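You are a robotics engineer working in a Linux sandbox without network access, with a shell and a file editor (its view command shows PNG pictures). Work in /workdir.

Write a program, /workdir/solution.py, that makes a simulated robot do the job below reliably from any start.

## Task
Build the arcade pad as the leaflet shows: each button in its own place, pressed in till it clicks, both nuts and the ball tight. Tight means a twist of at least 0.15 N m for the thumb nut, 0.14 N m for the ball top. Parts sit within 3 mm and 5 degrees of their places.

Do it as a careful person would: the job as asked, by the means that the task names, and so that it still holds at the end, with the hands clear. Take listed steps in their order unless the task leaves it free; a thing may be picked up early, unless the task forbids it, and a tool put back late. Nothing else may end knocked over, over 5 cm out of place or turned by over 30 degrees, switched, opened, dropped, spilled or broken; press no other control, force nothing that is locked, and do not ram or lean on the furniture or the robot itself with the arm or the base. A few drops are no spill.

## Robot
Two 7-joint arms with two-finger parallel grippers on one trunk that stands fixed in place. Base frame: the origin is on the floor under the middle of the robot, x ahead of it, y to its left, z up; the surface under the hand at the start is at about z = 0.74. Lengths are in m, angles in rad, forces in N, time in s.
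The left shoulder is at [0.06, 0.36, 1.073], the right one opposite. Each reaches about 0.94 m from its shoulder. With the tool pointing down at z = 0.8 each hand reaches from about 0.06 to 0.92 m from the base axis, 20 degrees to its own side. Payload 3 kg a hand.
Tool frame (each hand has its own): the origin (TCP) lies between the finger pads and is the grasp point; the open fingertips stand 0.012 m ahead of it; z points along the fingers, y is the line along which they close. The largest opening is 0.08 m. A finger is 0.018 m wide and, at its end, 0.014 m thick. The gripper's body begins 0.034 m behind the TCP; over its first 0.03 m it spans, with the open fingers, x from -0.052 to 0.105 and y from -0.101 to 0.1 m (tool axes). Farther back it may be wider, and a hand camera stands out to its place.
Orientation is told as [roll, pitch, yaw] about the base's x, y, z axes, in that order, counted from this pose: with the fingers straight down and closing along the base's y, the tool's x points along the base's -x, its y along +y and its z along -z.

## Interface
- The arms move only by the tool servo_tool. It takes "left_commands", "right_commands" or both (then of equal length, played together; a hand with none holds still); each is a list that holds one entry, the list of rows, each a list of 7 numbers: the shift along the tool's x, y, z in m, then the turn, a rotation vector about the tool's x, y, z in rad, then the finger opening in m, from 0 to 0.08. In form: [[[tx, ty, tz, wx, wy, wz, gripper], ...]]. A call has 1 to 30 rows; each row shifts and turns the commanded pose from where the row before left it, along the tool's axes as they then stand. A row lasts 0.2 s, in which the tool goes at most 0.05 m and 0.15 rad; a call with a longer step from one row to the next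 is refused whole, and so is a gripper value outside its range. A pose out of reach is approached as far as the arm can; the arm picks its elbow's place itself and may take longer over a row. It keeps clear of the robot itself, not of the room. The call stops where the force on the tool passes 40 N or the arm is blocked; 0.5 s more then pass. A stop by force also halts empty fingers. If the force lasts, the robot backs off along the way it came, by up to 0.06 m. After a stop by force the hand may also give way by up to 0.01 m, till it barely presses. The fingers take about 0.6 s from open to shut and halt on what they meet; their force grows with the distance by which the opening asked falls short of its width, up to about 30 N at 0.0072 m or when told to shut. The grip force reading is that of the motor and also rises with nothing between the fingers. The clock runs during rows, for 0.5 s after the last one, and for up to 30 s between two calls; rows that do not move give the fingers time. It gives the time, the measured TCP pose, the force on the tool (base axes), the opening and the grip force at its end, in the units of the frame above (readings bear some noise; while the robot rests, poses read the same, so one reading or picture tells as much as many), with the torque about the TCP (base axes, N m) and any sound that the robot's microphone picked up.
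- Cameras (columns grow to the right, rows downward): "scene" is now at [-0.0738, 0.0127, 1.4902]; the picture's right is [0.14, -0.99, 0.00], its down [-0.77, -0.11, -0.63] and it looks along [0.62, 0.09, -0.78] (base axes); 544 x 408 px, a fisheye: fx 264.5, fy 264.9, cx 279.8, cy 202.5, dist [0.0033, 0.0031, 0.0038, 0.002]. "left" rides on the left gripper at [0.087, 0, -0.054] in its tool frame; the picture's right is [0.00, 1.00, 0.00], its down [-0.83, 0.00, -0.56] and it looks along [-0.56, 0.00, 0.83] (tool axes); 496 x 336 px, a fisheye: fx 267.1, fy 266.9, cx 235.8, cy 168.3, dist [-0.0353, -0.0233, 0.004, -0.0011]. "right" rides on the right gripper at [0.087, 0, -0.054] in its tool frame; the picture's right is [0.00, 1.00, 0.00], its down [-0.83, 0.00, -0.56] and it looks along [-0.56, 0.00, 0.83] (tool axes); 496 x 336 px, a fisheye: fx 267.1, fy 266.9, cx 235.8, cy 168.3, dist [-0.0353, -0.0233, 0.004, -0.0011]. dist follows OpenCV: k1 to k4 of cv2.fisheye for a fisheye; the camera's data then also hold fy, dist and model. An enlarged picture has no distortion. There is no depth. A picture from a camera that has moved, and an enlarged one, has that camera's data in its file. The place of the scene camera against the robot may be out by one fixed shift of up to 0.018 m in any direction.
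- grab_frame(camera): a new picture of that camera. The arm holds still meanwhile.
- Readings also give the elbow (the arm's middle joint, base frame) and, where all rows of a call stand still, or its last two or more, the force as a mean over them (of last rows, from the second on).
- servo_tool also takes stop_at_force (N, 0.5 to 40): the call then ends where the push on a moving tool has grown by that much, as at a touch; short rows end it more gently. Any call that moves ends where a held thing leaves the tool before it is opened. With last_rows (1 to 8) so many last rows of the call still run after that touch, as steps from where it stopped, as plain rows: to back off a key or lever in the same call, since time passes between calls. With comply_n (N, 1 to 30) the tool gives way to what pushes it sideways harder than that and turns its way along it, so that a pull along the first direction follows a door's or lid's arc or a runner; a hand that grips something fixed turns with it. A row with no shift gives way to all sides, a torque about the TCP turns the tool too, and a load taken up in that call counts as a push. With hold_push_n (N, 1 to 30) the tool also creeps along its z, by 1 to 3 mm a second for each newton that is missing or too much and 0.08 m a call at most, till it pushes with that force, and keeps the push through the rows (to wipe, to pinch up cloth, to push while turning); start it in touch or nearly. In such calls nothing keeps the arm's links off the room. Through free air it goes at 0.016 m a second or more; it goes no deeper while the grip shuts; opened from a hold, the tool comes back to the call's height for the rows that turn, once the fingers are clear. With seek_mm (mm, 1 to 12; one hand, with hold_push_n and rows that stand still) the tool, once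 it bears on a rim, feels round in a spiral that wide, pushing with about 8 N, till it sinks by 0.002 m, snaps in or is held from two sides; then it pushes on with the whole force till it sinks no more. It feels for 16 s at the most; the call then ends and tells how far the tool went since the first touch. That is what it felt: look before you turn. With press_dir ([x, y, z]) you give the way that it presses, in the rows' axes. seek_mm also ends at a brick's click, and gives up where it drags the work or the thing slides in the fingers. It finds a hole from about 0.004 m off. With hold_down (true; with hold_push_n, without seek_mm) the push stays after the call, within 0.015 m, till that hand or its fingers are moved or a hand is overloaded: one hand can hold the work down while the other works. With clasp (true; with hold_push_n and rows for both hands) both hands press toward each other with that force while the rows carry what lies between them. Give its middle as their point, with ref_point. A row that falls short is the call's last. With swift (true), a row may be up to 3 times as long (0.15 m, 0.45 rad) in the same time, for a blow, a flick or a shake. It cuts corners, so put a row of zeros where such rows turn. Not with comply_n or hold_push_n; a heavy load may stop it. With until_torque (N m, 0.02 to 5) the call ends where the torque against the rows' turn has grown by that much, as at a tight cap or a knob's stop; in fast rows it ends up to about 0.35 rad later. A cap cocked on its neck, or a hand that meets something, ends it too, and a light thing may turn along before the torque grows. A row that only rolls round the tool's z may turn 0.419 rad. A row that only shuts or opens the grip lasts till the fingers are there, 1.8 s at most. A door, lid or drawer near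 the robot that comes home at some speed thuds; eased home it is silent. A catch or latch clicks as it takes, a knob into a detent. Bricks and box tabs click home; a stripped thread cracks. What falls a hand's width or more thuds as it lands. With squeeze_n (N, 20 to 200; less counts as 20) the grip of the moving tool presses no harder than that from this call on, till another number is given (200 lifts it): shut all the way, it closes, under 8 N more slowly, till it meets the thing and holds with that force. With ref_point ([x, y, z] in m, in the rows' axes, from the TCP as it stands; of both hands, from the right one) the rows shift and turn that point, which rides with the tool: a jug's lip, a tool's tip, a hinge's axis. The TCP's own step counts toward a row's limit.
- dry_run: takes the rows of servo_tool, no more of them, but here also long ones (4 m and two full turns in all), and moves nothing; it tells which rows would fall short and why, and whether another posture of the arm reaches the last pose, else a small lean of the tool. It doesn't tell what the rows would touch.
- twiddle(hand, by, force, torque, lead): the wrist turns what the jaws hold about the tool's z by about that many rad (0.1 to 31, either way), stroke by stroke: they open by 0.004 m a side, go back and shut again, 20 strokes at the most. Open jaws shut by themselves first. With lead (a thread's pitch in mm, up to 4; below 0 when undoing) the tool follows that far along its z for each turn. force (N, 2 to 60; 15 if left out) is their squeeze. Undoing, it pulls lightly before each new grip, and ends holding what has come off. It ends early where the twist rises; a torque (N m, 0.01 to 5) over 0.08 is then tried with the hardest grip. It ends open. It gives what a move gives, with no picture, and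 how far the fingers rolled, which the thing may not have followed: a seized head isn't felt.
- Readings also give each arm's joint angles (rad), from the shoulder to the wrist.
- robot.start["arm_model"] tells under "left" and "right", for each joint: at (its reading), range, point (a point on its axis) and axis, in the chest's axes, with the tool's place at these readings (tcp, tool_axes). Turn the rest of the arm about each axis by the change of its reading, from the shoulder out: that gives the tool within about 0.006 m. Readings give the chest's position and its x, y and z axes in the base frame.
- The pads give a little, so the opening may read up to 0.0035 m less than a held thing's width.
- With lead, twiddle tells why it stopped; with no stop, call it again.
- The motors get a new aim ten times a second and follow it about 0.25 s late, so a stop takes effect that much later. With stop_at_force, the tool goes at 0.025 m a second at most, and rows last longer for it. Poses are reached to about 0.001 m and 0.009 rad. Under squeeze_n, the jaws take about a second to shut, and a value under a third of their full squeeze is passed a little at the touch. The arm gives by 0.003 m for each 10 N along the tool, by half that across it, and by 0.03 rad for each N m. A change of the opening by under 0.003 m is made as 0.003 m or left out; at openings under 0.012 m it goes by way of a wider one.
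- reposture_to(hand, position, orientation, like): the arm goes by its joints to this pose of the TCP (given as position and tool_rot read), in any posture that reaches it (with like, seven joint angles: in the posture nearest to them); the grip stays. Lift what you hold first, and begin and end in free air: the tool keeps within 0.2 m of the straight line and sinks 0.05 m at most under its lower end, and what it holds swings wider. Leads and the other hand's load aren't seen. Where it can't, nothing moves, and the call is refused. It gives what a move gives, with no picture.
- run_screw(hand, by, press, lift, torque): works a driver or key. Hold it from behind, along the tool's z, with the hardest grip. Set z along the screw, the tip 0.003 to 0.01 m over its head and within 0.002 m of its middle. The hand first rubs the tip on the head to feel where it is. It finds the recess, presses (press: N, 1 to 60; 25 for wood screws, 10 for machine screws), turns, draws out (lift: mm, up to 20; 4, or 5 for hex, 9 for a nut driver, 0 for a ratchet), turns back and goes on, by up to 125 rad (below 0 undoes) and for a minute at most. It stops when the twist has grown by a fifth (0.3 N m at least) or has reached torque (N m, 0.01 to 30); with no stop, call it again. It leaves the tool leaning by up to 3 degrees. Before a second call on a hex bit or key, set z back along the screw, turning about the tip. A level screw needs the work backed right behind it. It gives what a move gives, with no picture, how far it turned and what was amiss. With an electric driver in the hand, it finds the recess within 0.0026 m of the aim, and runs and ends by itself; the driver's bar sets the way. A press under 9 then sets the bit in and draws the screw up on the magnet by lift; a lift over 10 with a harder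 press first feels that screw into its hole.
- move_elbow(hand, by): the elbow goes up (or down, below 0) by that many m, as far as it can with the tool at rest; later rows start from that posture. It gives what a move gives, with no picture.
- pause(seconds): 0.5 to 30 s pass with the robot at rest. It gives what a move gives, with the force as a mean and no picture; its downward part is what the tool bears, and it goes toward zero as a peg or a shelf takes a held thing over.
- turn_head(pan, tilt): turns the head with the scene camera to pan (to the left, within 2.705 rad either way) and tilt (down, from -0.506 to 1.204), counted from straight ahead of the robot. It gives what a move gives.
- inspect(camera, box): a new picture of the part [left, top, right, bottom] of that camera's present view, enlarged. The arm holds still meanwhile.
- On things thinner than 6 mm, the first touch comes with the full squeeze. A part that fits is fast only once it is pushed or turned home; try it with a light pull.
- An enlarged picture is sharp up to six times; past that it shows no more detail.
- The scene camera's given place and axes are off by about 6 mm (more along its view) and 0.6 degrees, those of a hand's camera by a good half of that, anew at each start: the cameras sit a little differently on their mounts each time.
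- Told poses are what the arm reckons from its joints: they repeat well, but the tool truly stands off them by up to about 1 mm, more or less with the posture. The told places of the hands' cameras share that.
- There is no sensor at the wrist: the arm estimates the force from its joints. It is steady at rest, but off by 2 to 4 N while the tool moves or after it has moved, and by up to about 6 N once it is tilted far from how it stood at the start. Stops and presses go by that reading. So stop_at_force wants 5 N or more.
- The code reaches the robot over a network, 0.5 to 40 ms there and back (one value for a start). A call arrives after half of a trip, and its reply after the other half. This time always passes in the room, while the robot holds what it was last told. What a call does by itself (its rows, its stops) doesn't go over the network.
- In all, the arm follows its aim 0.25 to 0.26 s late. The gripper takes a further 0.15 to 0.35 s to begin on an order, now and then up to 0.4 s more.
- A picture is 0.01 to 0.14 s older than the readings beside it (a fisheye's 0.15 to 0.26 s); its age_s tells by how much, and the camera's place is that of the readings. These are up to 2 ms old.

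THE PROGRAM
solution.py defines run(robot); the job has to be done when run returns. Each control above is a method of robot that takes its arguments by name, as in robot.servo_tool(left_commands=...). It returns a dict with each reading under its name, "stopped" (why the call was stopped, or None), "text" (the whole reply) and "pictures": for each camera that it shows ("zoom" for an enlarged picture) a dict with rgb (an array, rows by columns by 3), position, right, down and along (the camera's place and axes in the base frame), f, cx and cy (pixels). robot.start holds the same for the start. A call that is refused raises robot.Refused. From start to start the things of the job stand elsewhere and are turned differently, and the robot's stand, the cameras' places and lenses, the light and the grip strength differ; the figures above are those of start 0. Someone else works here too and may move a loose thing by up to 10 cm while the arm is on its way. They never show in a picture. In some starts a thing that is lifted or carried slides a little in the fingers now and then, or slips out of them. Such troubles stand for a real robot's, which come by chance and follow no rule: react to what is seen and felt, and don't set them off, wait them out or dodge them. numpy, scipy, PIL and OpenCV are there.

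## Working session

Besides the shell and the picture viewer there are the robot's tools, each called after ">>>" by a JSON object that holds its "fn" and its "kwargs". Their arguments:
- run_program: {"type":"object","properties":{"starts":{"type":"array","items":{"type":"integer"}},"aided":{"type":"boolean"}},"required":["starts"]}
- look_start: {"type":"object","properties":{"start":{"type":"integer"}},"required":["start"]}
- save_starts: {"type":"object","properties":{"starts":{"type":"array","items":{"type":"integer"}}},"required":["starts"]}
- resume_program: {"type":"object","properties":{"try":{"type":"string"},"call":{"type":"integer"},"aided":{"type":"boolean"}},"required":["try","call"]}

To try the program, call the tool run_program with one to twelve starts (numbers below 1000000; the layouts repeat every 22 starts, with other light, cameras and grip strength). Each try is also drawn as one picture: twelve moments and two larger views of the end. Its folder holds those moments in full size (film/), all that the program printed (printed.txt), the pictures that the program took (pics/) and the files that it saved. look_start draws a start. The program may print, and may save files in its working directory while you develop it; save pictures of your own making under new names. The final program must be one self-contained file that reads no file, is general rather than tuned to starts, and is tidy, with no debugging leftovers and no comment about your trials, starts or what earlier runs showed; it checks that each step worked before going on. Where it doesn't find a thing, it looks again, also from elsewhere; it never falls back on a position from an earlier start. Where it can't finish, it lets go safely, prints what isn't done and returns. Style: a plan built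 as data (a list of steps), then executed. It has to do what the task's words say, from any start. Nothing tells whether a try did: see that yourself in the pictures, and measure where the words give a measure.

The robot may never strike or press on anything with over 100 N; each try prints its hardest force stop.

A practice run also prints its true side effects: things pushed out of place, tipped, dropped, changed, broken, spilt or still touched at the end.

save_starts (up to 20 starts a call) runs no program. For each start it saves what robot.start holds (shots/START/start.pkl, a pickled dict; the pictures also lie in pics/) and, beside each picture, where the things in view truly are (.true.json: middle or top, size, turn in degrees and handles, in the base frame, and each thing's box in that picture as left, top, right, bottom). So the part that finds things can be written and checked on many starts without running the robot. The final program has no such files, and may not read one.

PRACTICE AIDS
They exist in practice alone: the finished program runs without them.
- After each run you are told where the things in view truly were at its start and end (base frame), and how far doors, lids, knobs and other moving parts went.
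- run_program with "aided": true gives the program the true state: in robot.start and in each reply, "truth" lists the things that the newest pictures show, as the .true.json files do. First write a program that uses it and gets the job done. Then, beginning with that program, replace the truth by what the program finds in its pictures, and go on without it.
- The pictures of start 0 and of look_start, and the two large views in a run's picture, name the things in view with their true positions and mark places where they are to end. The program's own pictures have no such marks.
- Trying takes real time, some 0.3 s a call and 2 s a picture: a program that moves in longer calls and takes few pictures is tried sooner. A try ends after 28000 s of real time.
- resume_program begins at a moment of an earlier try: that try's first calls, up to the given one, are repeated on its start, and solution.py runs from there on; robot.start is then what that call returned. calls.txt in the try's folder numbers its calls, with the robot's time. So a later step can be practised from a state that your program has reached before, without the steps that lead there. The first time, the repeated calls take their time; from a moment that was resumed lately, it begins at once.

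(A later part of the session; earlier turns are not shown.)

View /workdir/m.png

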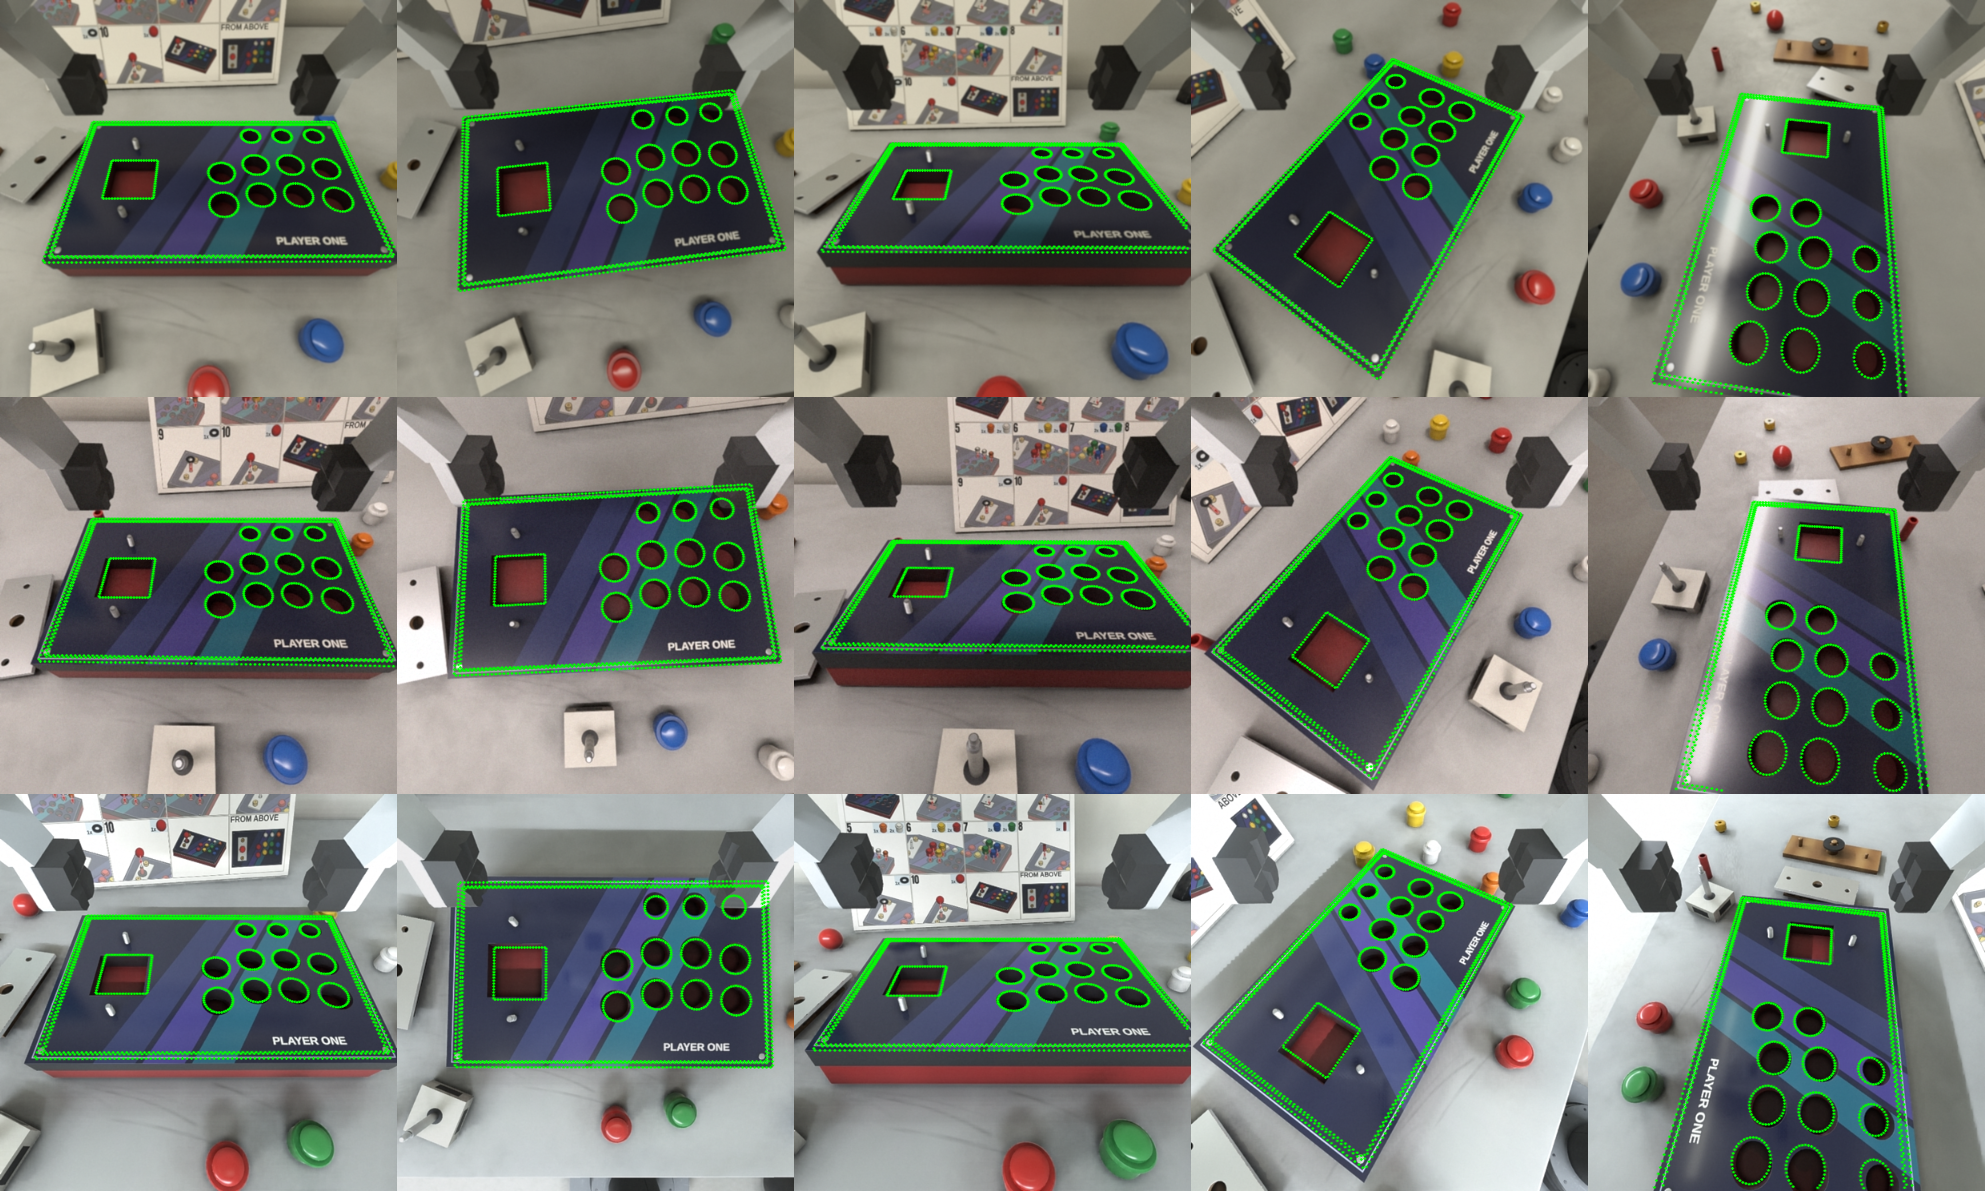

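```bash
cd /workdir && ls && cat build.sh mk.sh dev.py && cat src/a_geom.py src/b_shapes.py
```

```text
base0.py
build.sh
dev.py
e1.py
e2.py
g1.py
g2.pkl
g2.py
g3.pkl
g3.py
g4.py
g5.py
last.sh
lib.py
m.png
m2.png
m3.png
mk.sh
mont.py
pics
runs
shots
solution.py
src
start0
t1.py
t2.py
t3.py
t4.py
t5.py
util.py
cd /workdir; cat src/[a-z]_*.py > lib.py
cd /workdir; sh build.sh; cat lib.py dev.py $1 > solution.py


import pickle, time
np.set_printoptions(suppress=True,linewidth=160,precision=4)
def find_case0(robot):
    best=None
    for c in('left','right'):
        p=robot.start['pictures'][c]; v=View(p,told_frame(p))
        rows=CASE_FACE.rows.copy(); rows[:,2]=.79
        r=scan(v,rows,np.radians(np.arange(-10,10,2)),.003,1,.55)[0]
        if best is None or r[0]>best[0]: best=r
    return upright(best[1],best[2],.79,best[3])
def keep(data,tag,v,h):
    data.append(dict(tag=tag,hand=h.name,frame=v.frame,tool=h.tool,width=h.width,pic=dict(rgb=v.rgb,f=v.focal[0],fy=v.focal[1],cx=v.centre[0],cy=v.centre[1],**({} if v.bend is None else dict(dist=v.bend)))))
"""Builds the arcade pad in the order of its leaflet.

Parts are found by fitting the edges of their shapes to pictures of the hand cameras. Each part is
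measured again in the fingers just over its place, put in, fastened and checked.
"""
from dataclasses import dataclass, field
from functools import cached_property
from itertools import product

import cv2
import numpy as np
from scipy.optimize import least_squares
from scipy.spatial.transform import Rotation

MM = 0.001
UP = np.array([0.0, 0.0, 1.0])


class Trouble(Exception):
    """A step did not go as planned."""


# ---------------------------------------------------------------- poses (4 x 4 matrices)

def pose(position=(0, 0, 0), rotation=None):
    out = np.eye(4)
    out[:3, 3] = position
    if rotation is not None:
        out[:3, :3] = rotation
    return out


def turn(x=0.0, y=0.0, z=0.0):
    return Rotation.from_rotvec([x, y, z]).as_matrix()


def upright(x, y, z, yaw=0.0):
    return pose((x, y, z), turn(z=yaw))


def inverse(frame):
    return pose(-frame[:3, :3].T @ frame[:3, 3], frame[:3, :3].T)


def carry(frame, points):
    return np.asarray(points, float) @ frame[:3, :3].T + frame[:3, 3]


def nudged(frame, step):
    """The frame shifted by step[:3] and turned about its origin by step[3:], in base axes."""
    rotation = turn(*step[3:]) @ frame[:3, :3] if len(step) > 3 else frame[:3, :3]
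    return pose(frame[:3, 3] + step[:3], rotation)


def raised(frame, height):
    return nudged(frame, UP * height)


def difference(target, frame):
    """The step with which nudged() takes the frame to the target."""
    spin = Rotation.from_matrix(target[:3, :3] @ frame[:3, :3].T).as_rotvec()
    return np.r_[target[:3, 3] - frame[:3, 3], spin]


def heading(frame):
    return np.arctan2(frame[1, 0], frame[0, 0])


def tilt(frame):
    return np.arccos(np.clip(frame[2, 2], -1, 1))


def wrap(angle, period=2 * np.pi):
    return (angle + period / 2) % period - period / 2


def norm(vectors):
    return np.linalg.norm(vectors, axis=-1)


def unit(vectors):
    return vectors / np.maximum(norm(vectors), 1e-12)[..., None]


def span(limit, step):
    count = int(round(limit / step))
    return np.arange(-count, count + 1) * step


# ---------------------------------------------------------------- shapes
# Shapes are given in mm. Their edges are rows of point, tangent, weight and sign; a sign of 1
# means that the edge is brighter on its right-hand side as seen from above.

def edge_rows(points, tangents, weight=1.0, sign=0.0):
    count = len(points)
    return np.column_stack([points, np.broadcast_to(tangents, points.shape),
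                            np.broadcast_to(weight, count), np.full(count, sign)])


def line(start, end, spacing=2.0, weight=1.0, sign=0.0):
    start, end = np.array(start, float), np.array(end, float)
    count = max(1, round(norm(end - start) / spacing))
    points = start + (end - start) * ((np.arange(count) + 0.5) / count)[:, None]
    return edge_rows(points * MM, unit(end - start), weight, sign)


def circle(x, y, z, radius, spacing=1.5, weight=1.0, sign=0.0):
    angles = np.linspace(0, 2 * np.pi, max(16, round(2 * np.pi * radius / spacing)), endpoint=False)
    cos, sin = np.cos(angles), np.sin(angles)
    points = np.column_stack([x + radius * cos, y + radius * sin, z + 0 * cos])
    return edge_rows(points * MM, np.column_stack([-sin, cos, 0 * cos]), weight, sign)


def rectangle(x, y, z, half_x, half_y, **style):
    corners = [(x + a * half_x, y + b * half_y, z) for a, b in ((1, -1), (1, 1), (-1, 1), (-1, -1))]
    return np.vstack([line(corners[i - 1], corners[i], **style) for i in range(4)])


class Drawing:
    """Edges that lie on an upper face."""

    def __init__(self, *edges):
        self.rows = np.vstack(edges)

    def edges(self, eye):
        return self.rows

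    def contains(self, points):
        return np.zeros(points.shape[:-1], bool)


class Block:
    """A box that hides what lies behind it."""

    def __init__(self, low, high):
        self.low, self.high = np.array(low) * MM, np.array(high) * MM

    def edges(self, eye):
        return np.zeros((0, 8))

    def contains(self, points):
        return ((points > self.low) & (points < self.high)).all(-1)


class Turned:
    """A body of revolution; its profile of (radius, height) runs from the foot round the outside."""

    GRID = 0.1 * MM

    def __init__(self, profile, creases=(), at=(0, 0)):
        self.profile = np.array(profile, float) * MM
        self.creases = creases
        self.at = np.array([*at, 0.0]) * MM
        self.size = self.profile.max(0)
        section = np.vstack([self.profile, self.profile[:1]]) / self.GRID + (0, 4)
        mask = np.zeros((int(section[:, 1].max()) + 5, int(section[:, 0].max()) + 5), np.uint8)
        cv2.fillPoly(mask, [np.round(section).astype(np.int32)], 1)
        self.mask = cv2.erode(mask, np.ones((5, 5), np.uint8)).astype(bool)

    def contains(self, points):
        local = points - self.at
        column = np.minimum(norm(local[..., :2]) / self.GRID, self.mask.shape[1] - 1)
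        row = np.clip(local[..., 2] / self.GRID + 4, 0, self.mask.shape[0] - 1)
        return self.mask[row.astype(int), column.astype(int)]

    def edges(self, eye):
        eye = eye - self.at
        reach, bearing = max(norm(eye[:2]), 1e-6), np.arctan2(eye[1], eye[0])
        radius, height = self.profile.T
        out, up = np.diff(height), -np.diff(radius)
        offset = up * (eye[2] - height[:-1]) - out * radius[:-1]
        spacing = np.clip(self.size[0] / MM / 11, 0.6, 1.4)
        rows = []
        for i in range(1, len(radius) - 1):
            ring = circle(0, 0, height[i] / MM, radius[i] / MM, spacing)
            toward = unit(ring[:, :2]) @ eye[:2]
            below, above = (out[k] * toward + offset[k] > 0 for k in (i - 1, i))
            rows.append(ring[below != above])
            if i in self.creases:
                rows.append(ring[below & above] * (1, 1, 1, 1, 1, 1, 0.4, 1))
        for i in np.flatnonzero(np.abs(offset) < np.abs(out) * reach):
            if np.hypot(out[i], up[i]) < 0.7 * spacing * MM:
                continue
            for side in (-1, 1):
                angle = bearing + side * np.arccos(-offset[i] / (out[i] * reach))
                ends = [(r * np.cos(angle), r * np.sin(angle), z) for r, z in self.profile[i:i + 2] / MM]
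                rows.append(line(*ends, spacing))
        rows = np.vstack(rows)
        rows[:, :3] += self.at
        return rows


class Ball:
    def __init__(self, radius, height):
        self.radius, self.centre = radius * MM, UP * height * MM

    def contains(self, points):
        return norm(points - self.centre) < self.radius - 0.3 * MM

    def edges(self, eye):
        distance = norm(eye - self.centre)
        ahead = (eye - self.centre) / distance
        across = unit(np.cross(ahead, (0.3, 0.9, 0.1)))
        axes = np.column_stack([across, np.cross(ahead, across), ahead])
        near = self.radius ** 2 / distance
        rows = circle(0, 0, near / MM, np.sqrt(self.radius ** 2 - near ** 2) / MM, 1.0)
        rows[:, :3] = rows[:, :3] @ axes.T + self.centre
        rows[:, 3:6] = rows[:, 3:6] @ axes.T
        return rows


class Shape:
    def __init__(self, *pieces):
        self.pieces = pieces

    def contains(self, points):
        return np.any([piece.contains(points) for piece in self.pieces], axis=0)

    def edges(self, eye):
        return np.vstack([piece.edges(eye) for piece in self.pieces])
```

```bash
cd /workdir && cat src/c_view.py src/d_parts.py src/e_hand.py
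```

```text
# ---------------------------------------------------------------- pictures

def told_frame(picture):
    axes = np.column_stack([picture["right"], picture["down"], picture["along"]])
    return pose(picture["position"], Rotation.from_matrix(axes).as_matrix())


def sample(image, pixels):
    """The image's values at an array of pixel places."""
    flat = np.clip(pixels, -9, 9999).astype(np.float32).reshape(-1, 2)
    padded = np.resize(flat, (len(flat) // 1000 + 1, 1000, 2))
    values = cv2.remap(image, padded, None, cv2.INTER_LINEAR)
    return values.reshape(-1, *image.shape[2:])[:len(flat)].reshape(*pixels.shape[:-1], *image.shape[2:])


def edge_field(image, valid=None):
    """Doubled-angle direction of the colour gradient, of length near 1 at any clear edge."""
    gx, gy = (cv2.Scharr(image, cv2.CV_32F, *order) / 32 for order in ((1, 0), (0, 1)))
    vectors = np.dstack([(gx * gx - gy * gy).sum(2), 2 * (gx * gy).sum(2)])
    strength = norm(vectors)
    if valid is None:
        valid = np.ones(strength.shape, bool)
    floor = 5 * np.median(strength[valid]) + 0.002
    return (vectors * (valid / (strength + floor))[..., None]).astype(np.float32)


class Lens:
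    """A camera's projection and its frame (right, down, along) in the base frame."""

    def __init__(self, picture, frame):
        self.frame, self.eye = frame, frame[:3, 3]
        self.focal = np.array([picture["f"], picture.get("fy", picture["f"])])
        self.centre = np.array([picture["cx"], picture["cy"]])
        self.bend = picture.get("dist")
        self.size = np.array(picture["rgb"].shape[1::-1])

    def project(self, points):
        local = (points - self.eye) @ self.frame[:3, :3]
        if self.bend is None:
            return self.centre + self.focal * local[..., :2] / np.maximum(local[..., 2:], 1e-4)
        angle = np.arctan2(norm(local[..., :2]), local[..., 2])
        bent = angle * np.polyval([*self.bend[::-1], 1], np.minimum(angle, 1.3) ** 2)
        return self.centre + self.focal * unit(local[..., :2]) * bent[..., None]

    def shows(self, pixels, margin=3):
        inside = ((pixels > margin) & (pixels < self.size - 1 - margin)).all(-1)
        return inside if self.bend is None else inside & (norm(pixels - self.centre) < 0.45 * self.size[0])


class View(Lens):
    """A picture, with the (shape, pose) pairs that are known to stand in the way."""

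    MARCH = np.r_[np.arange(0.8, 12, 0.8), np.arange(12, 90, 2.0)] * MM

    def __init__(self, picture, frame, screens=()):
        super().__init__(picture, frame)
        self.rgb = picture["rgb"]
        self.screens = list(screens)
        self.image = cv2.GaussianBlur(np.sqrt(self.rgb.astype(np.float32) + 8), (0, 0), 0.9)

    @cached_property
    def grain(self):
        return np.median(norm(np.diff(self.image[::4], axis=1)))

    @cached_property
    def field(self):
        return edge_field(self.image)

    def pixel_size(self, point):
        return norm(self.project(point + self.frame[:3, 0] * MM) - self.project(point)) ** -1 * MM

    def hidden(self, points, screens):
        rays = points[:, None] + unit(self.eye - points)[:, None] * self.MARCH[:, None]
        out = np.zeros(len(points), bool)
        for shape, frame in screens:
            out |= shape.contains(carry(inverse(frame), rays)).any(1)
        return out

    def edges(self, shape, frame, screens=()):
        """The shape's edges that this picture can show, in the shape's own frame."""
        rows = shape.edges(carry(inverse(frame), self.eye))
        rows = rows[self.shows(self.project(carry(frame, rows[:, :3])))]
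        return rows[~self.hidden(carry(frame, rows[:, :3]), [(shape, frame), *self.screens, *screens])]

    def trace(self, rows, frame):
        """Pixel places and unit normals of edge rows."""
        pixels = self.project(carry(frame, rows[:, :3]))
        along = unit(self.project(carry(frame, rows[:, :3] + rows[:, 3:6] * 1e-4)) - pixels)
        return pixels, np.column_stack([-along[:, 1], along[:, 0]])

    def find_edges(self, rows, frame, reach):
        """For each row the nearest clear edge within reach (pixels): places, normals, found."""
        pixels, normals = self.trace(rows, frame)
        steps = span(reach + 1.5, 0.5)
        along = normals[:, ::-1] * (1, -1)
        profile = np.mean([sample(self.image, (pixels + along * side)[:, None] + normals[:, None] * steps[:, None])
                           for side in (-1.5, 0, 1.5)], axis=0)
        change = profile[:, 2:] - profile[:, :-2]
        sign = rows[:, 7:8]
        slope = np.where(sign == 0, norm(change), np.maximum(0, change.sum(2) * sign / np.sqrt(3)))
        before, middle, after, steps = slope[:, :-2], slope[:, 1:-1], slope[:, 2:], steps[2:-2]
        floor = 1.8 * self.grain + 0.02
        peak = (middle > before) & (middle >= after) & (middle > floor)
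        merit = peak * np.sqrt(middle) * np.exp(-(steps / reach) ** 2)
        best = np.arange(len(rows)), merit.argmax(1)
        curve = np.minimum(before[best] - 2 * middle[best] + after[best], -1e-6)
        offset = steps[best[1]] + 0.25 * (before[best] - after[best]) / curve * peak[best]
        return pixels + normals * offset[:, None], normals, peak[best] & self.shows(pixels, reach + 3)

    def agreement(self, rows, frames, blur):
        """How well the rows lie on edges of the picture, for each of several similar poses."""
        softened = cv2.GaussianBlur(self.field, (0, 0), blur) * max(1.0, 0.6 * blur)
        normals = self.trace(rows, frames[len(frames) // 2])[1]
        wanted = np.column_stack([normals[:, 0] ** 2 - normals[:, 1] ** 2, 2 * normals.prod(1)]) * rows[:, 6:7]
        points = np.einsum("fij,nj->fni", frames[:, :3, :3], rows[:, :3]) + frames[:, None, :3, 3]
        return np.einsum("fnk,nk->f", sample(softened, self.project(points)), wanted) / rows[:, 6].sum()

    def colour(self, points):
        pixels = self.project(points)
        pixels = pixels[self.shows(pixels)]
        return np.median(sample(self.rgb, pixels), axis=0) if len(pixels) else np.zeros(3)


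@dataclass
class Fit:
    frame: np.ndarray
    support: float = 0.0
    count: int = 0


def search(view, shape, frame, steps, grain, screens=()):
    """The best of the poses that these steps, about `grain` apart, lead to."""
    rows = view.edges(shape, frame, screens)
    if len(rows) < 10:
        return frame
    steps = np.asarray(steps)
    frames = np.tile(frame, (len(steps), 1, 1))
    frames[:, :3, 3] += steps[:, :3]
    if steps.shape[1] > 3:
        frames[:, :3, :3] = Rotation.from_rotvec(steps[:, 3:]).as_matrix() @ frame[:3, :3]
    rows = rows[::len(rows) // 300 + 1]
    return frames[view.agreement(rows, frames, max(0.7, 0.5 * grain / view.pixel_size(frame[:3, 3]))).argmax()]


def plane_steps(limit, grain):
    return [(x, y, 0) for x, y in product(span(limit, grain), repeat=2)]


def fit(views, shape, frame, slack, reaches=(1.5, 0.8, 0.4), screens=(), expected=None):
    """Moves a pose till the shape's edges lie on those of the pictures.

    slack holds the spread that is allowed round the expected pose (three shifts in m and three
    turns in rad, base axes); reaches are the distances (mm) within which edges are sought.
    """
    expected = frame if expected is None else expected
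    stiffness = 1 / np.maximum(slack, 1e-6) ** 2
    support = total = count = 0
    for reach in reaches:
        found = []
        for view in views:
            rows = view.edges(shape, frame, screens)
            if len(rows) >= 10:
                size = view.pixel_size(carry(frame, rows[:, :3].mean(0)))
                window = max(2.0, reach * MM / size)
                found.append((view, rows, window, max(0.3, 0.1 * MM / size), *view.find_edges(rows, frame, window)))
        for _ in range(3):
            matrix, vector = np.diag(stiffness), stiffness * difference(expected, frame)
            support = total = count = 0
            for view, rows, window, noise, places, normals, seen in found:
                points = carry(frame, rows[:, :3])
                pixels = view.project(points)
                miss = ((places - pixels) * normals).sum(1)
                shifts = np.column_stack([((view.project(points + axis * 1e-5) - pixels) * normals).sum(1) / 1e-5
                                          for axis in np.eye(3)])
                slopes = np.hstack([shifts, np.cross(points - frame[:3, 3], shifts)])
                weight = seen * rows[:, 6] / (1 + (miss / (0.3 * window)) ** 2) ** 2
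                weight *= 40 / max(rows[:, 6].sum(), 40) / noise ** 2
                matrix += slopes.T @ (slopes * weight[:, None])
                vector += slopes.T @ (weight * miss)
                support += rows[seen & (np.abs(miss) < 3 * noise), 6].sum()
                total += rows[:, 6].sum()
                count += len(rows)
            frame = nudged(frame, np.linalg.solve(matrix, vector))
    return Fit(frame, support / max(total, 1e-9), count)


def scan(view, rows, yaws, grain, count, radius=0.5):
    """Seeks a flat outline all over a level plane; gives (score, x, y, yaw) of the best places."""
    ahead = view.frame[:3, 2]
    height = rows[0, 2]
    middle = view.eye[:2] + ahead[:2] * min((view.eye[2] - height) / max(-ahead[2], 0.1), 1.2)
    xs, ys = (centre + span(radius, grain) for centre in middle)
    pixels = view.project(np.dstack([*np.meshgrid(xs, ys), np.full((len(ys), len(xs)), height)]))
    valid = view.shows(pixels, 5)
    if valid.sum() < 100:
        return []
    left, top, width, depth = cv2.boundingRect(valid.astype(np.uint8))
    crop = np.s_[top:top + depth, left:left + width]
    flat = edge_field(sample(view.image, pixels[crop]), valid[crop])
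    half = int(norm(rows[:, :2]).max() / grain) + 4
    best, best_yaw = np.full((depth, width), -1.0), np.zeros((depth, width))
    for yaw in yaws:
        cells = np.round(rows[:, :2] @ turn(z=yaw)[:2, :2].T / grain).astype(int) + half
        doubled = 2 * (np.arctan2(rows[:, 4], rows[:, 3]) + yaw)
        score = 0
        for channel, values in enumerate((-np.cos(doubled), -np.sin(doubled))):
            kernel = np.zeros((2 * half + 1,) * 2, np.float32)
            np.add.at(kernel, (cells[:, 1], cells[:, 0]), values * rows[:, 6] / rows[:, 6].sum())
            score = score + cv2.filter2D(flat[..., channel], -1, kernel, borderType=cv2.BORDER_CONSTANT)
        best_yaw[score > best] = yaw
        best = np.maximum(best, score)
    places = []
    for _ in range(count):
        row, column = np.unravel_index(best.argmax(), best.shape)
        places.append((best[row, column], xs[left + column], ys[top + row], best_yaw[row, column]))
        cv2.circle(best, (int(column), int(row)), half // 2 + 2, -1.0, -1)
    return places


# ---------------------------------------------------------------- the kit
# The case's origin is the middle of its top; x runs to the row of small buttons, y to the lever.

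CASE_HEIGHT = 50 * MM
LEVER_AT = (0, 95)
STUDS = ((47, 95), (-47, 95))
SMALL_HOLES = ((68, -45), (68, -85), (68, -125))
LARGE_HOLES = ((8, -5), (-34, -5), (20, -45), (-22, -45), (20, -85), (-22, -85), (14, -125), (-28, -125))

CASE_FACE = Drawing(
    rectangle(0, 0, 0, 90.75, 156.1, spacing=4, sign=-1), rectangle(0, 0, 0, 89.2, 154.08, spacing=4, sign=1),
    rectangle(0, 0, 0, 95, 160, spacing=4), rectangle(*LEVER_AT, 0, 26.75, 26.75, spacing=3),
    *(circle(*at, 0, 11.85, 2.5) for at in SMALL_HOLES), *(circle(*at, 0, 14.93, 2.5) for at in LARGE_HOLES))
CASE = Shape(CASE_FACE)


# ---------------------------------------------------------------- one arm with its gripper and camera

FINGERS_DOWN = np.diag([-1.0, 1.0, -1.0])
WIDE_OPEN = 0.08


def tool_pose(position, yaw=0.0, lean=0.0):
    """Fingers down; lean raises the camera, which at yaw 0 is on the robot's side of the fingers."""
    return pose(position, turn(z=yaw) @ turn(y=lean) @ FINGERS_DOWN)


def gripper_shape(opening):
    half = opening / MM / 2
    blocks = []
    for wide, inner, outer, back, front in ((9, -0.5, 14.5, -6, 12.5), (10.5, 5, 20, -16, -5), (11, 10, 27, -45, -16)):
        blocks.append(Block((-wide, half + inner, back), (wide, half + outer, front)))
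        blocks.append(Block((-wide, -half - outer, back), (wide, -half - inner, front)))
    return Shape(*blocks)


class Hand:
    def __init__(self, robot, name):
        self.robot, self.name = robot, name
        self.opening = WIDE_OPEN
        self.note(robot.start)
        model = robot.start["arm_model"][name]
        joints = np.array(model["point"])
        self.shoulder = joints[0] + robot.start["chest position"]
        self.arm_length = norm(joints[3] - joints[1]) + norm(joints[4] - joints[3])
        ahead = np.array(model["tool_axes"][2])
        self.wrist_back = (model["tcp"] - joints[4]) @ ahead
        self.wrist_aside = norm(np.cross(model["tcp"] - joints[4], ahead))
        self.picture = robot.start["pictures"][name]
        self.mounts = [inverse(self.tool) @ told_frame(self.picture)]
        self.mount = self.mounts[0]
        self.camera_error = np.eye(4)

    def note(self, reply):
        self.reply = reply
        rotation = Rotation.from_euler("xyz", reply[self.name + "_tool_rot"]).as_matrix()
        self.tool = pose(reply[self.name + "_position"], rotation @ FINGERS_DOWN)
        self.width = reply[self.name + "_gripper_width"]
        self.force = np.array(reply[self.name + "_wrist_force"])
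        return reply

    def call(self, control, **arguments):
        return self.note(getattr(self.robot, control)(**arguments))

    def bearing(self, point):
        return np.arctan2(*(point - self.shoulder)[1::-1])

    def wrist(self, tool):
        """The middle of the wrist when the arm stretches out to this tool pose."""
        ahead = tool[:3, 2]
        flange = tool[:3, 3] - ahead * self.wrist_back
        inward = self.shoulder - flange
        return flange + unit(inward - ahead * (inward @ ahead)) * self.wrist_aside

    def spare_reach(self, tool):
        return self.arm_length - norm(self.wrist(tool) - self.shoulder)

    def yaw(self, tool):
        """The tool's yaw, unwrapped into the range of the wrist."""
        middle = self.bearing(tool[:3, 3]) + np.pi / 4
        return middle + wrap(np.arctan2(-tool[0, 1], tool[1, 1]) - middle)

    def path(self, start, target, stride):
        """Poses along a straight line, turning the way that the wrist can."""
        yaws = self.yaw(start), self.yaw(target)
        first, last = (turn(z=-yaw) @ end[:3, :3] for yaw, end in zip(yaws, (start, target)))
        spin = Rotation.from_matrix(last @ first.T).as_rotvec()
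        shift = target[:3, 3] - start[:3, 3]
        count = int(max(norm(shift) / stride, (abs(yaws[1] - yaws[0]) + norm(spin)) / 0.14)) + 1
        return [pose(start[:3, 3] + shift * part, turn(z=np.interp(part, (0, 1), yaws)) @ turn(*spin * part) @ first)
                for part in np.arange(1, count + 1) / count]

    def rows(self, targets, stride):
        rows, now = [], self.tool
        for target in targets:
            for way in self.path(now, target, stride):
                step = inverse(now) @ way
                rows.append([*step[:3, 3], *Rotation.from_matrix(step[:3, :3]).as_rotvec(), self.opening])
                now = way
        return rows

    def still(self, count):
        return [[0, 0, 0, 0, 0, 0, self.opening]] * count

    def play(self, rows, **options):
        for first in range(0, len(rows), 30):
            chunk = np.array(rows[first:first + 30], float).tolist()
            if self.call("servo_tool", **{self.name + "_commands": [chunk]}, **options)["stopped"]:
                break
        return self.reply

    def move(self, *targets, stride=0.04, **options):
        return self.play(self.rows(targets, stride) + self.still(3), **options)

    def grip(self, opening, **options):
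        self.opening = opening
        return self.play(self.still(6), **options)

    @property
    def camera(self):
        """The camera's true frame in the tool frame."""
        return self.mount @ self.camera_error

    def aimed_at(self, point, distance, yaw=0.0, lean=0.0):
        """A tool pose in reach from which the camera looks at a point, as nearly as asked."""
        bearing = self.bearing(point)
        for part in np.linspace(0, 1, 21):
            tool = tool_pose((0, 0, 0), yaw + (bearing - yaw) * part, lean - (lean + 0.45) * part)
            tool = nudged(tool, point - carry(tool @ self.camera, UP * distance))
            if self.spare_reach(tool) > 15 * MM:
                break
        return tool

    def look(self, point=None, half_width=0.0):
        """A picture: the whole view, or the square of that half width (m) round a point."""
        if point is None:
            picture = self.robot.grab_frame(camera=self.name)["pictures"][self.name]
        else:
            lens = Lens(self.picture, self.tool @ self.camera)
            half = lens.focal[0] * np.arctan2(half_width, norm(point - lens.eye))
            half = np.clip(half, 42, lens.size[1] / 2)
            centre = np.clip(lens.project(np.asarray(point)), half, lens.size - half)
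            box = [int(value) for value in (*(centre - half), *(centre + half))]
            picture = self.robot.inspect(camera=self.name, box=box)["pictures"]["zoom"]
        told = told_frame(picture)
        self.tool = told @ inverse(self.mount)
        return View(picture, told @ self.camera_error, [(gripper_shape(self.width), self.tool)])

    def calibrate(self, case):
        """Finds how the camera sits on its mount from five views of the case; gives the case's pose."""
        sights = []
        for yaw, lean, distance in ((0, 0, 0.26), (0, 0.55, 0.27), (0, -0.3, 0.27), (-1.0, 0.15, 0.27), (1.7, 0.1, 0.26)):
            middle = carry(case, (-0.02, 0.02 * np.sign(self.shoulder[1]), 0))
            self.move(self.aimed_at(middle, distance, yaw, lean))
            read = self.tool
            view = self.look(middle, 0.17)
            self.mounts.append(inverse(read) @ view.frame @ inverse(self.camera_error))
            found = search(view, CASE, case, plane_steps(15 * MM, 1.5 * MM), 1.5 * MM)
            found = fit([view], CASE, found, (0.01, 0.01, 0.01, 0.02, 0.02, 0.03), (4, 3, 2, 1.2, 0.8))
            if found.support > 0.5:
                sights.append((view.frame @ inverse(self.camera_error), inverse(view.frame) @ found.frame))
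                case = found.frame
        if len(sights) < 4:
            raise Trouble("the case is not where it was seen")
        corners = np.array([(x, y, 0) for x, y in product((-0.06, 0.06), (-0.08, 0.08))])

        def misfit(values):
            error, placed = nudged(np.eye(4), values[:6]), nudged(case, values[6:])
            gaps = [carry(told @ error @ seen, corners) - carry(placed, corners) for told, seen in sights]
            return np.r_[np.ravel(gaps) / (0.3 * MM), values[:6] / 0.006, placed[:2, 2] / 0.002]

        values = least_squares(misfit, np.zeros(12), x_scale=MM, loss="soft_l1").x
        self.camera_error = nudged(np.eye(4), values[:6])
        self.mount = nudged(self.mounts[0], np.mean([difference(m, self.mounts[0]) for m in self.mounts], axis=0))
        return nudged(case, values[6:])
```

```bash
cd /workdir && cat util.py e2.py t3.py t5.py; nproc; free -g
```

```text
import json,glob,pickle,os
from lib import *
np.set_printoptions(suppress=True,linewidth=170,precision=3)
def load(f):
    d=json.load(open(f[:-4]+'.json')); d={k:(np.array(v) if isinstance(v,list) else v) for k,v in d.items()}; d['rgb']=cv2.imread(f)[...,::-1].copy(); return d
def draw(v,items,k=1.):
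    im=cv2.resize(np.ascontiguousarray(v.rgb),None,fx=k,fy=k)
    for (sh,F),col in zip(items,[(0,255,0),(255,0,255),(255,255,0)]*9):
        for u in v.trace(v.edges(sh,F),F)[0]: cv2.circle(im,(int((u[0]+.5)*k*16-8),int((u[1]+.5)*k*16-8)),12,col,-1,cv2.LINE_AA,4)
    return np.ascontiguousarray(im[::-1,::-1])
def sheet(ims,cols,out='m.png'):
    ims=list(ims); ims+=[ims[0]*0]*(-len(ims)%cols)
    cv2.imwrite(out,np.vstack([np.hstack(ims[i:i+cols]) for i in range(0,len(ims),cols)])[...,::-1])
CASES={0:(.665,.07),1:(.665,.02),2:(.715,.02),3:(.715,.12),4:(.715,.17),5:(.665,.02),6:(.665,.02),7:(.665,-.03),8:(.665,.12),9:(.665,.12),10:(.665,.17)}
def run(robot):
    L,R=Hand(robot,'left'),Hand(robot,'right'); data=[]
    case=find_case0(robot); print(L.arm_length,L.wrist_back,L.wrist_aside)
    park={L:tool_pose((.45,.55,1.05)),R:tool_pose((.45,-.5,1.05))}
    L.move(park[L]); C={}
    for h in (R,L):
        C[h.name]=c=h.calibrate(case); print(c[:3,3],h.camera_error[:3,3],h.mount[:3,3])
        side=1 if h is L else -1
        for x,y,lean in ((.16,0.04,.3),(-.07,.04,.4),(-.07,.36,.4),(.15,.34,.4)):
            P=carry(c,(x,y*side,-.05)); h.move(h.aimed_at(P,.32,0,lean)); keep(data,'survey',h.look(P,.3),h)
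        if h is L:
            P=carry(c,(.33,0,.05)); h.move(h.aimed_at(P,.42,0,-.45)); keep(data,'leaflet',h.look(P,.3),h)
        h.move(park[h])
    pickle.dump(dict(data=data,C=C),open('data.pkl','wb'))
import pickle,sys
from lib import *
from scipy.spatial import cKDTree
np.set_printoptions(suppress=True,linewidth=160,precision=2)
A=pickle.load(open('runs/007_start0/data.pkl','rb')); D=A['data']
def button(p):
    b,f,c,h1,h2,h3,h4=p
    return Shape(Turned([(0,0),(b-.8,0),(b,.8),(b,h1),(f,h1),(f,h2-1.6),(f-.5,h2-.5),(f-1.6,h2),(c,h2),(c,h3),(c*.93,h3+(h4-h3)*.37),(c*.7,h3+(h4-h3)*.71),(c*.4,h3+(h4-h3)*.92),(0,h4)],creases=(8,9)))
def sleeve(p):
    r,ri,h,c=p; return Shape(Turned([(ri,0),(r-c,0),(r,c),(r,h-c),(r-c,h),(ri,h),(ri,0)],creases=(5,)))
def nut(p):
    r,ri,h,c,r2,h2=p; return Shape(Turned([(ri,0),(r2,0),(r2,h2),(r,h2),(r,h-c),(r-c,h),(ri,h),(ri,0)],creases=(5,6)))
def washer(p):
    r,ri,h=p; return Shape(Turned([(ri,0),(r,0),(r,h),(ri,h),(ri,0)],creases=(3,)))
def ball(p): return Shape(Ball(*p))
def lever(p):
    a,h,rr,r,h2,r2,h3=p
    return Shape(Drawing(rectangle(0,0,h,a,a),circle(0,0,h,rr,1)),Turned([(0,h),(r,h),(r,h2-.7),(r-.7,h2),(r2,h2),(r2,h3-1),(r2-1,h3),(0,h3)]))
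def plate(p):
    a,b,h,r,r2,s=p; return Shape(Drawing(rectangle(0,0,h,a,b),circle(0,0,h,r,1),circle(s,0,h,r2,1),circle(-s,0,h,r2,1)))
def stud(p):
    r,h=p; return Shape(Turned([(0,0),(r,0),(r,h-1),(r-1,h),(0,h)]))
zt=A['cl'][2,3]-.052; zr=A['cr'][2,3]-.0515; st=carry(A['cl'],(-.047,.095,0))
J={'large':(button,[14.5,16.5,12.2,20,24,27.5,30.5],upright(.583,-.28,zr)),'small':(button,[11.5,13.5,9.5,20,24,27.5,30.5],upright(.605,-.148,zr)),
'shaft sleeve':(sleeve,[7,5,38,1],upright(.868,.389,zt)),'thumb nut':(nut,[10.4,3.3,16,1,6.5,5],upright(.598,.359,zt)),'dust washer':(washer,[19,8,3],upright(.725,.401,zt+.02)),
'ball top':(ball,[17.5,15.5],upright(.628,.546,zt)),'lever unit':(lever,[26,20,9,4.5,59,3,69],upright(.514,.237,zt,np.radians(23))),'lever plate':(plate,[62,28,5,8,3.8,47],upright(.755,.295,zt+.014,np.radians(-13))),'stud':(stud,[3,14],upright(*st))}
ims=[]
for tag,(mk,p,F) in J.items():
    V=[View(d['pic'],d['frame'],[(gripper_shape(d['width']),d['tool'])]) for d in D if d['tag']==tag]; p=np.array(p,float); F0=F
    F=search(V[1],mk(p),F,plane_steps(.002,.0005),.0005); F=fit(V,mk(p),F,(.003,.003,1e-5,0,0,.05 if 'lever' in tag else 0),(2.5,2,1.5,1)).frame; p0=p.copy()
    for reach in(1.3,1,.7,.5):
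        M=[]
        for v in V:
            rows=v.edges(mk(p),F); pl,n,ok=v.find_edges(rows,F,max(2,reach*MM/v.pixel_size(F[:3,3]))); M.append((pl[ok],carry(F,rows[ok,:3]),n[ok]))
        def res(x):
            sh=mk(x[:-3]); G=nudged(F,np.r_[x[-3:-1]*MM,0,0,0,x[-1]*.01*('lever' in tag)]); o=[]
            for v,(pl,P,n0) in zip(V,M):
                rows=sh.edges(carry(inverse(G),v.eye)); u,n=v.trace(rows,G); i=cKDTree(carry(G,rows[:,:3])).query(P)[1]
                o.append(((pl-u[i])*n[i]).sum(1)*np.sign((n[i]*n0).sum(1))*v.pixel_size(F[:3,3])/MM)
            return np.concatenate(o+[(x[:-3]-p0)*.1,x[-1:]*.01])
        x=np.r_[p,0,0,0]
        for it in range(4):
            r=res(x); Jm=np.stack([np.clip((res(x+e*.02)-r)/.02,-3,3) for e in np.eye(len(x))],1); w=1/(1+(r/.2)**2)
            x=x-np.linalg.solve(Jm.T@(Jm*w[:,None])+1e-3*np.eye(len(x)),Jm.T@(w*r))
        p=x[:-3]; F=nudged(F,np.r_[x[-3:-1]*MM,0,0,0,x[-1]*.01*('lever' in tag)])
    print(tag,p,(F[:3,3]-F0[:3,3])*1000,np.median(abs(r)).round(3),[round(fit([v],mk(p),F,[1e-4]*6,(.4,)).support,2) for v in V])
    v=V[0]; im=v.rgb.copy()
    for u in v.trace(v.edges(mk(p),F),F)[0]: cv2.circle(im,(int(u[0]*16),int(u[1]*16)),16,(0,255,0),-1,cv2.LINE_AA,4)
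    ims.append(im[::-1,::-1])
cv2.imwrite('m.png',np.vstack([np.hstack(ims[i:i+3]) for i in(0,3,6)])[...,::-1])
from util import *
ims=[]
for i in (2,3,9):
    fs=sorted(glob.glob(f'runs/008_start{i}/pics/*zoom.png'))[9:14]
    for f in fs:
        p=load(f); v=View(p,told_frame(p)); c=upright(*CASES[i],.791)
        F=search(v,CASE,c,plane_steps(15*MM,1.5*MM),1.5*MM); r=fit([v],CASE,F,(0.01, 0.01, 0.01, 0.02, 0.02, 0.03), (4, 3, 2, 1.2, 0.8))
        print(i,difference(F,c)[:2]*1000,difference(r.frame,c)*1000,round(r.support,2),r.count,v.grain); ims.append(draw(v,[(CASE,r.frame)],.8))
sheet(ims,5)
2
               total        used        free      shared  buff/cache   available
Mem:               3           0           3           0           0           3
Swap:              0           0           0
```

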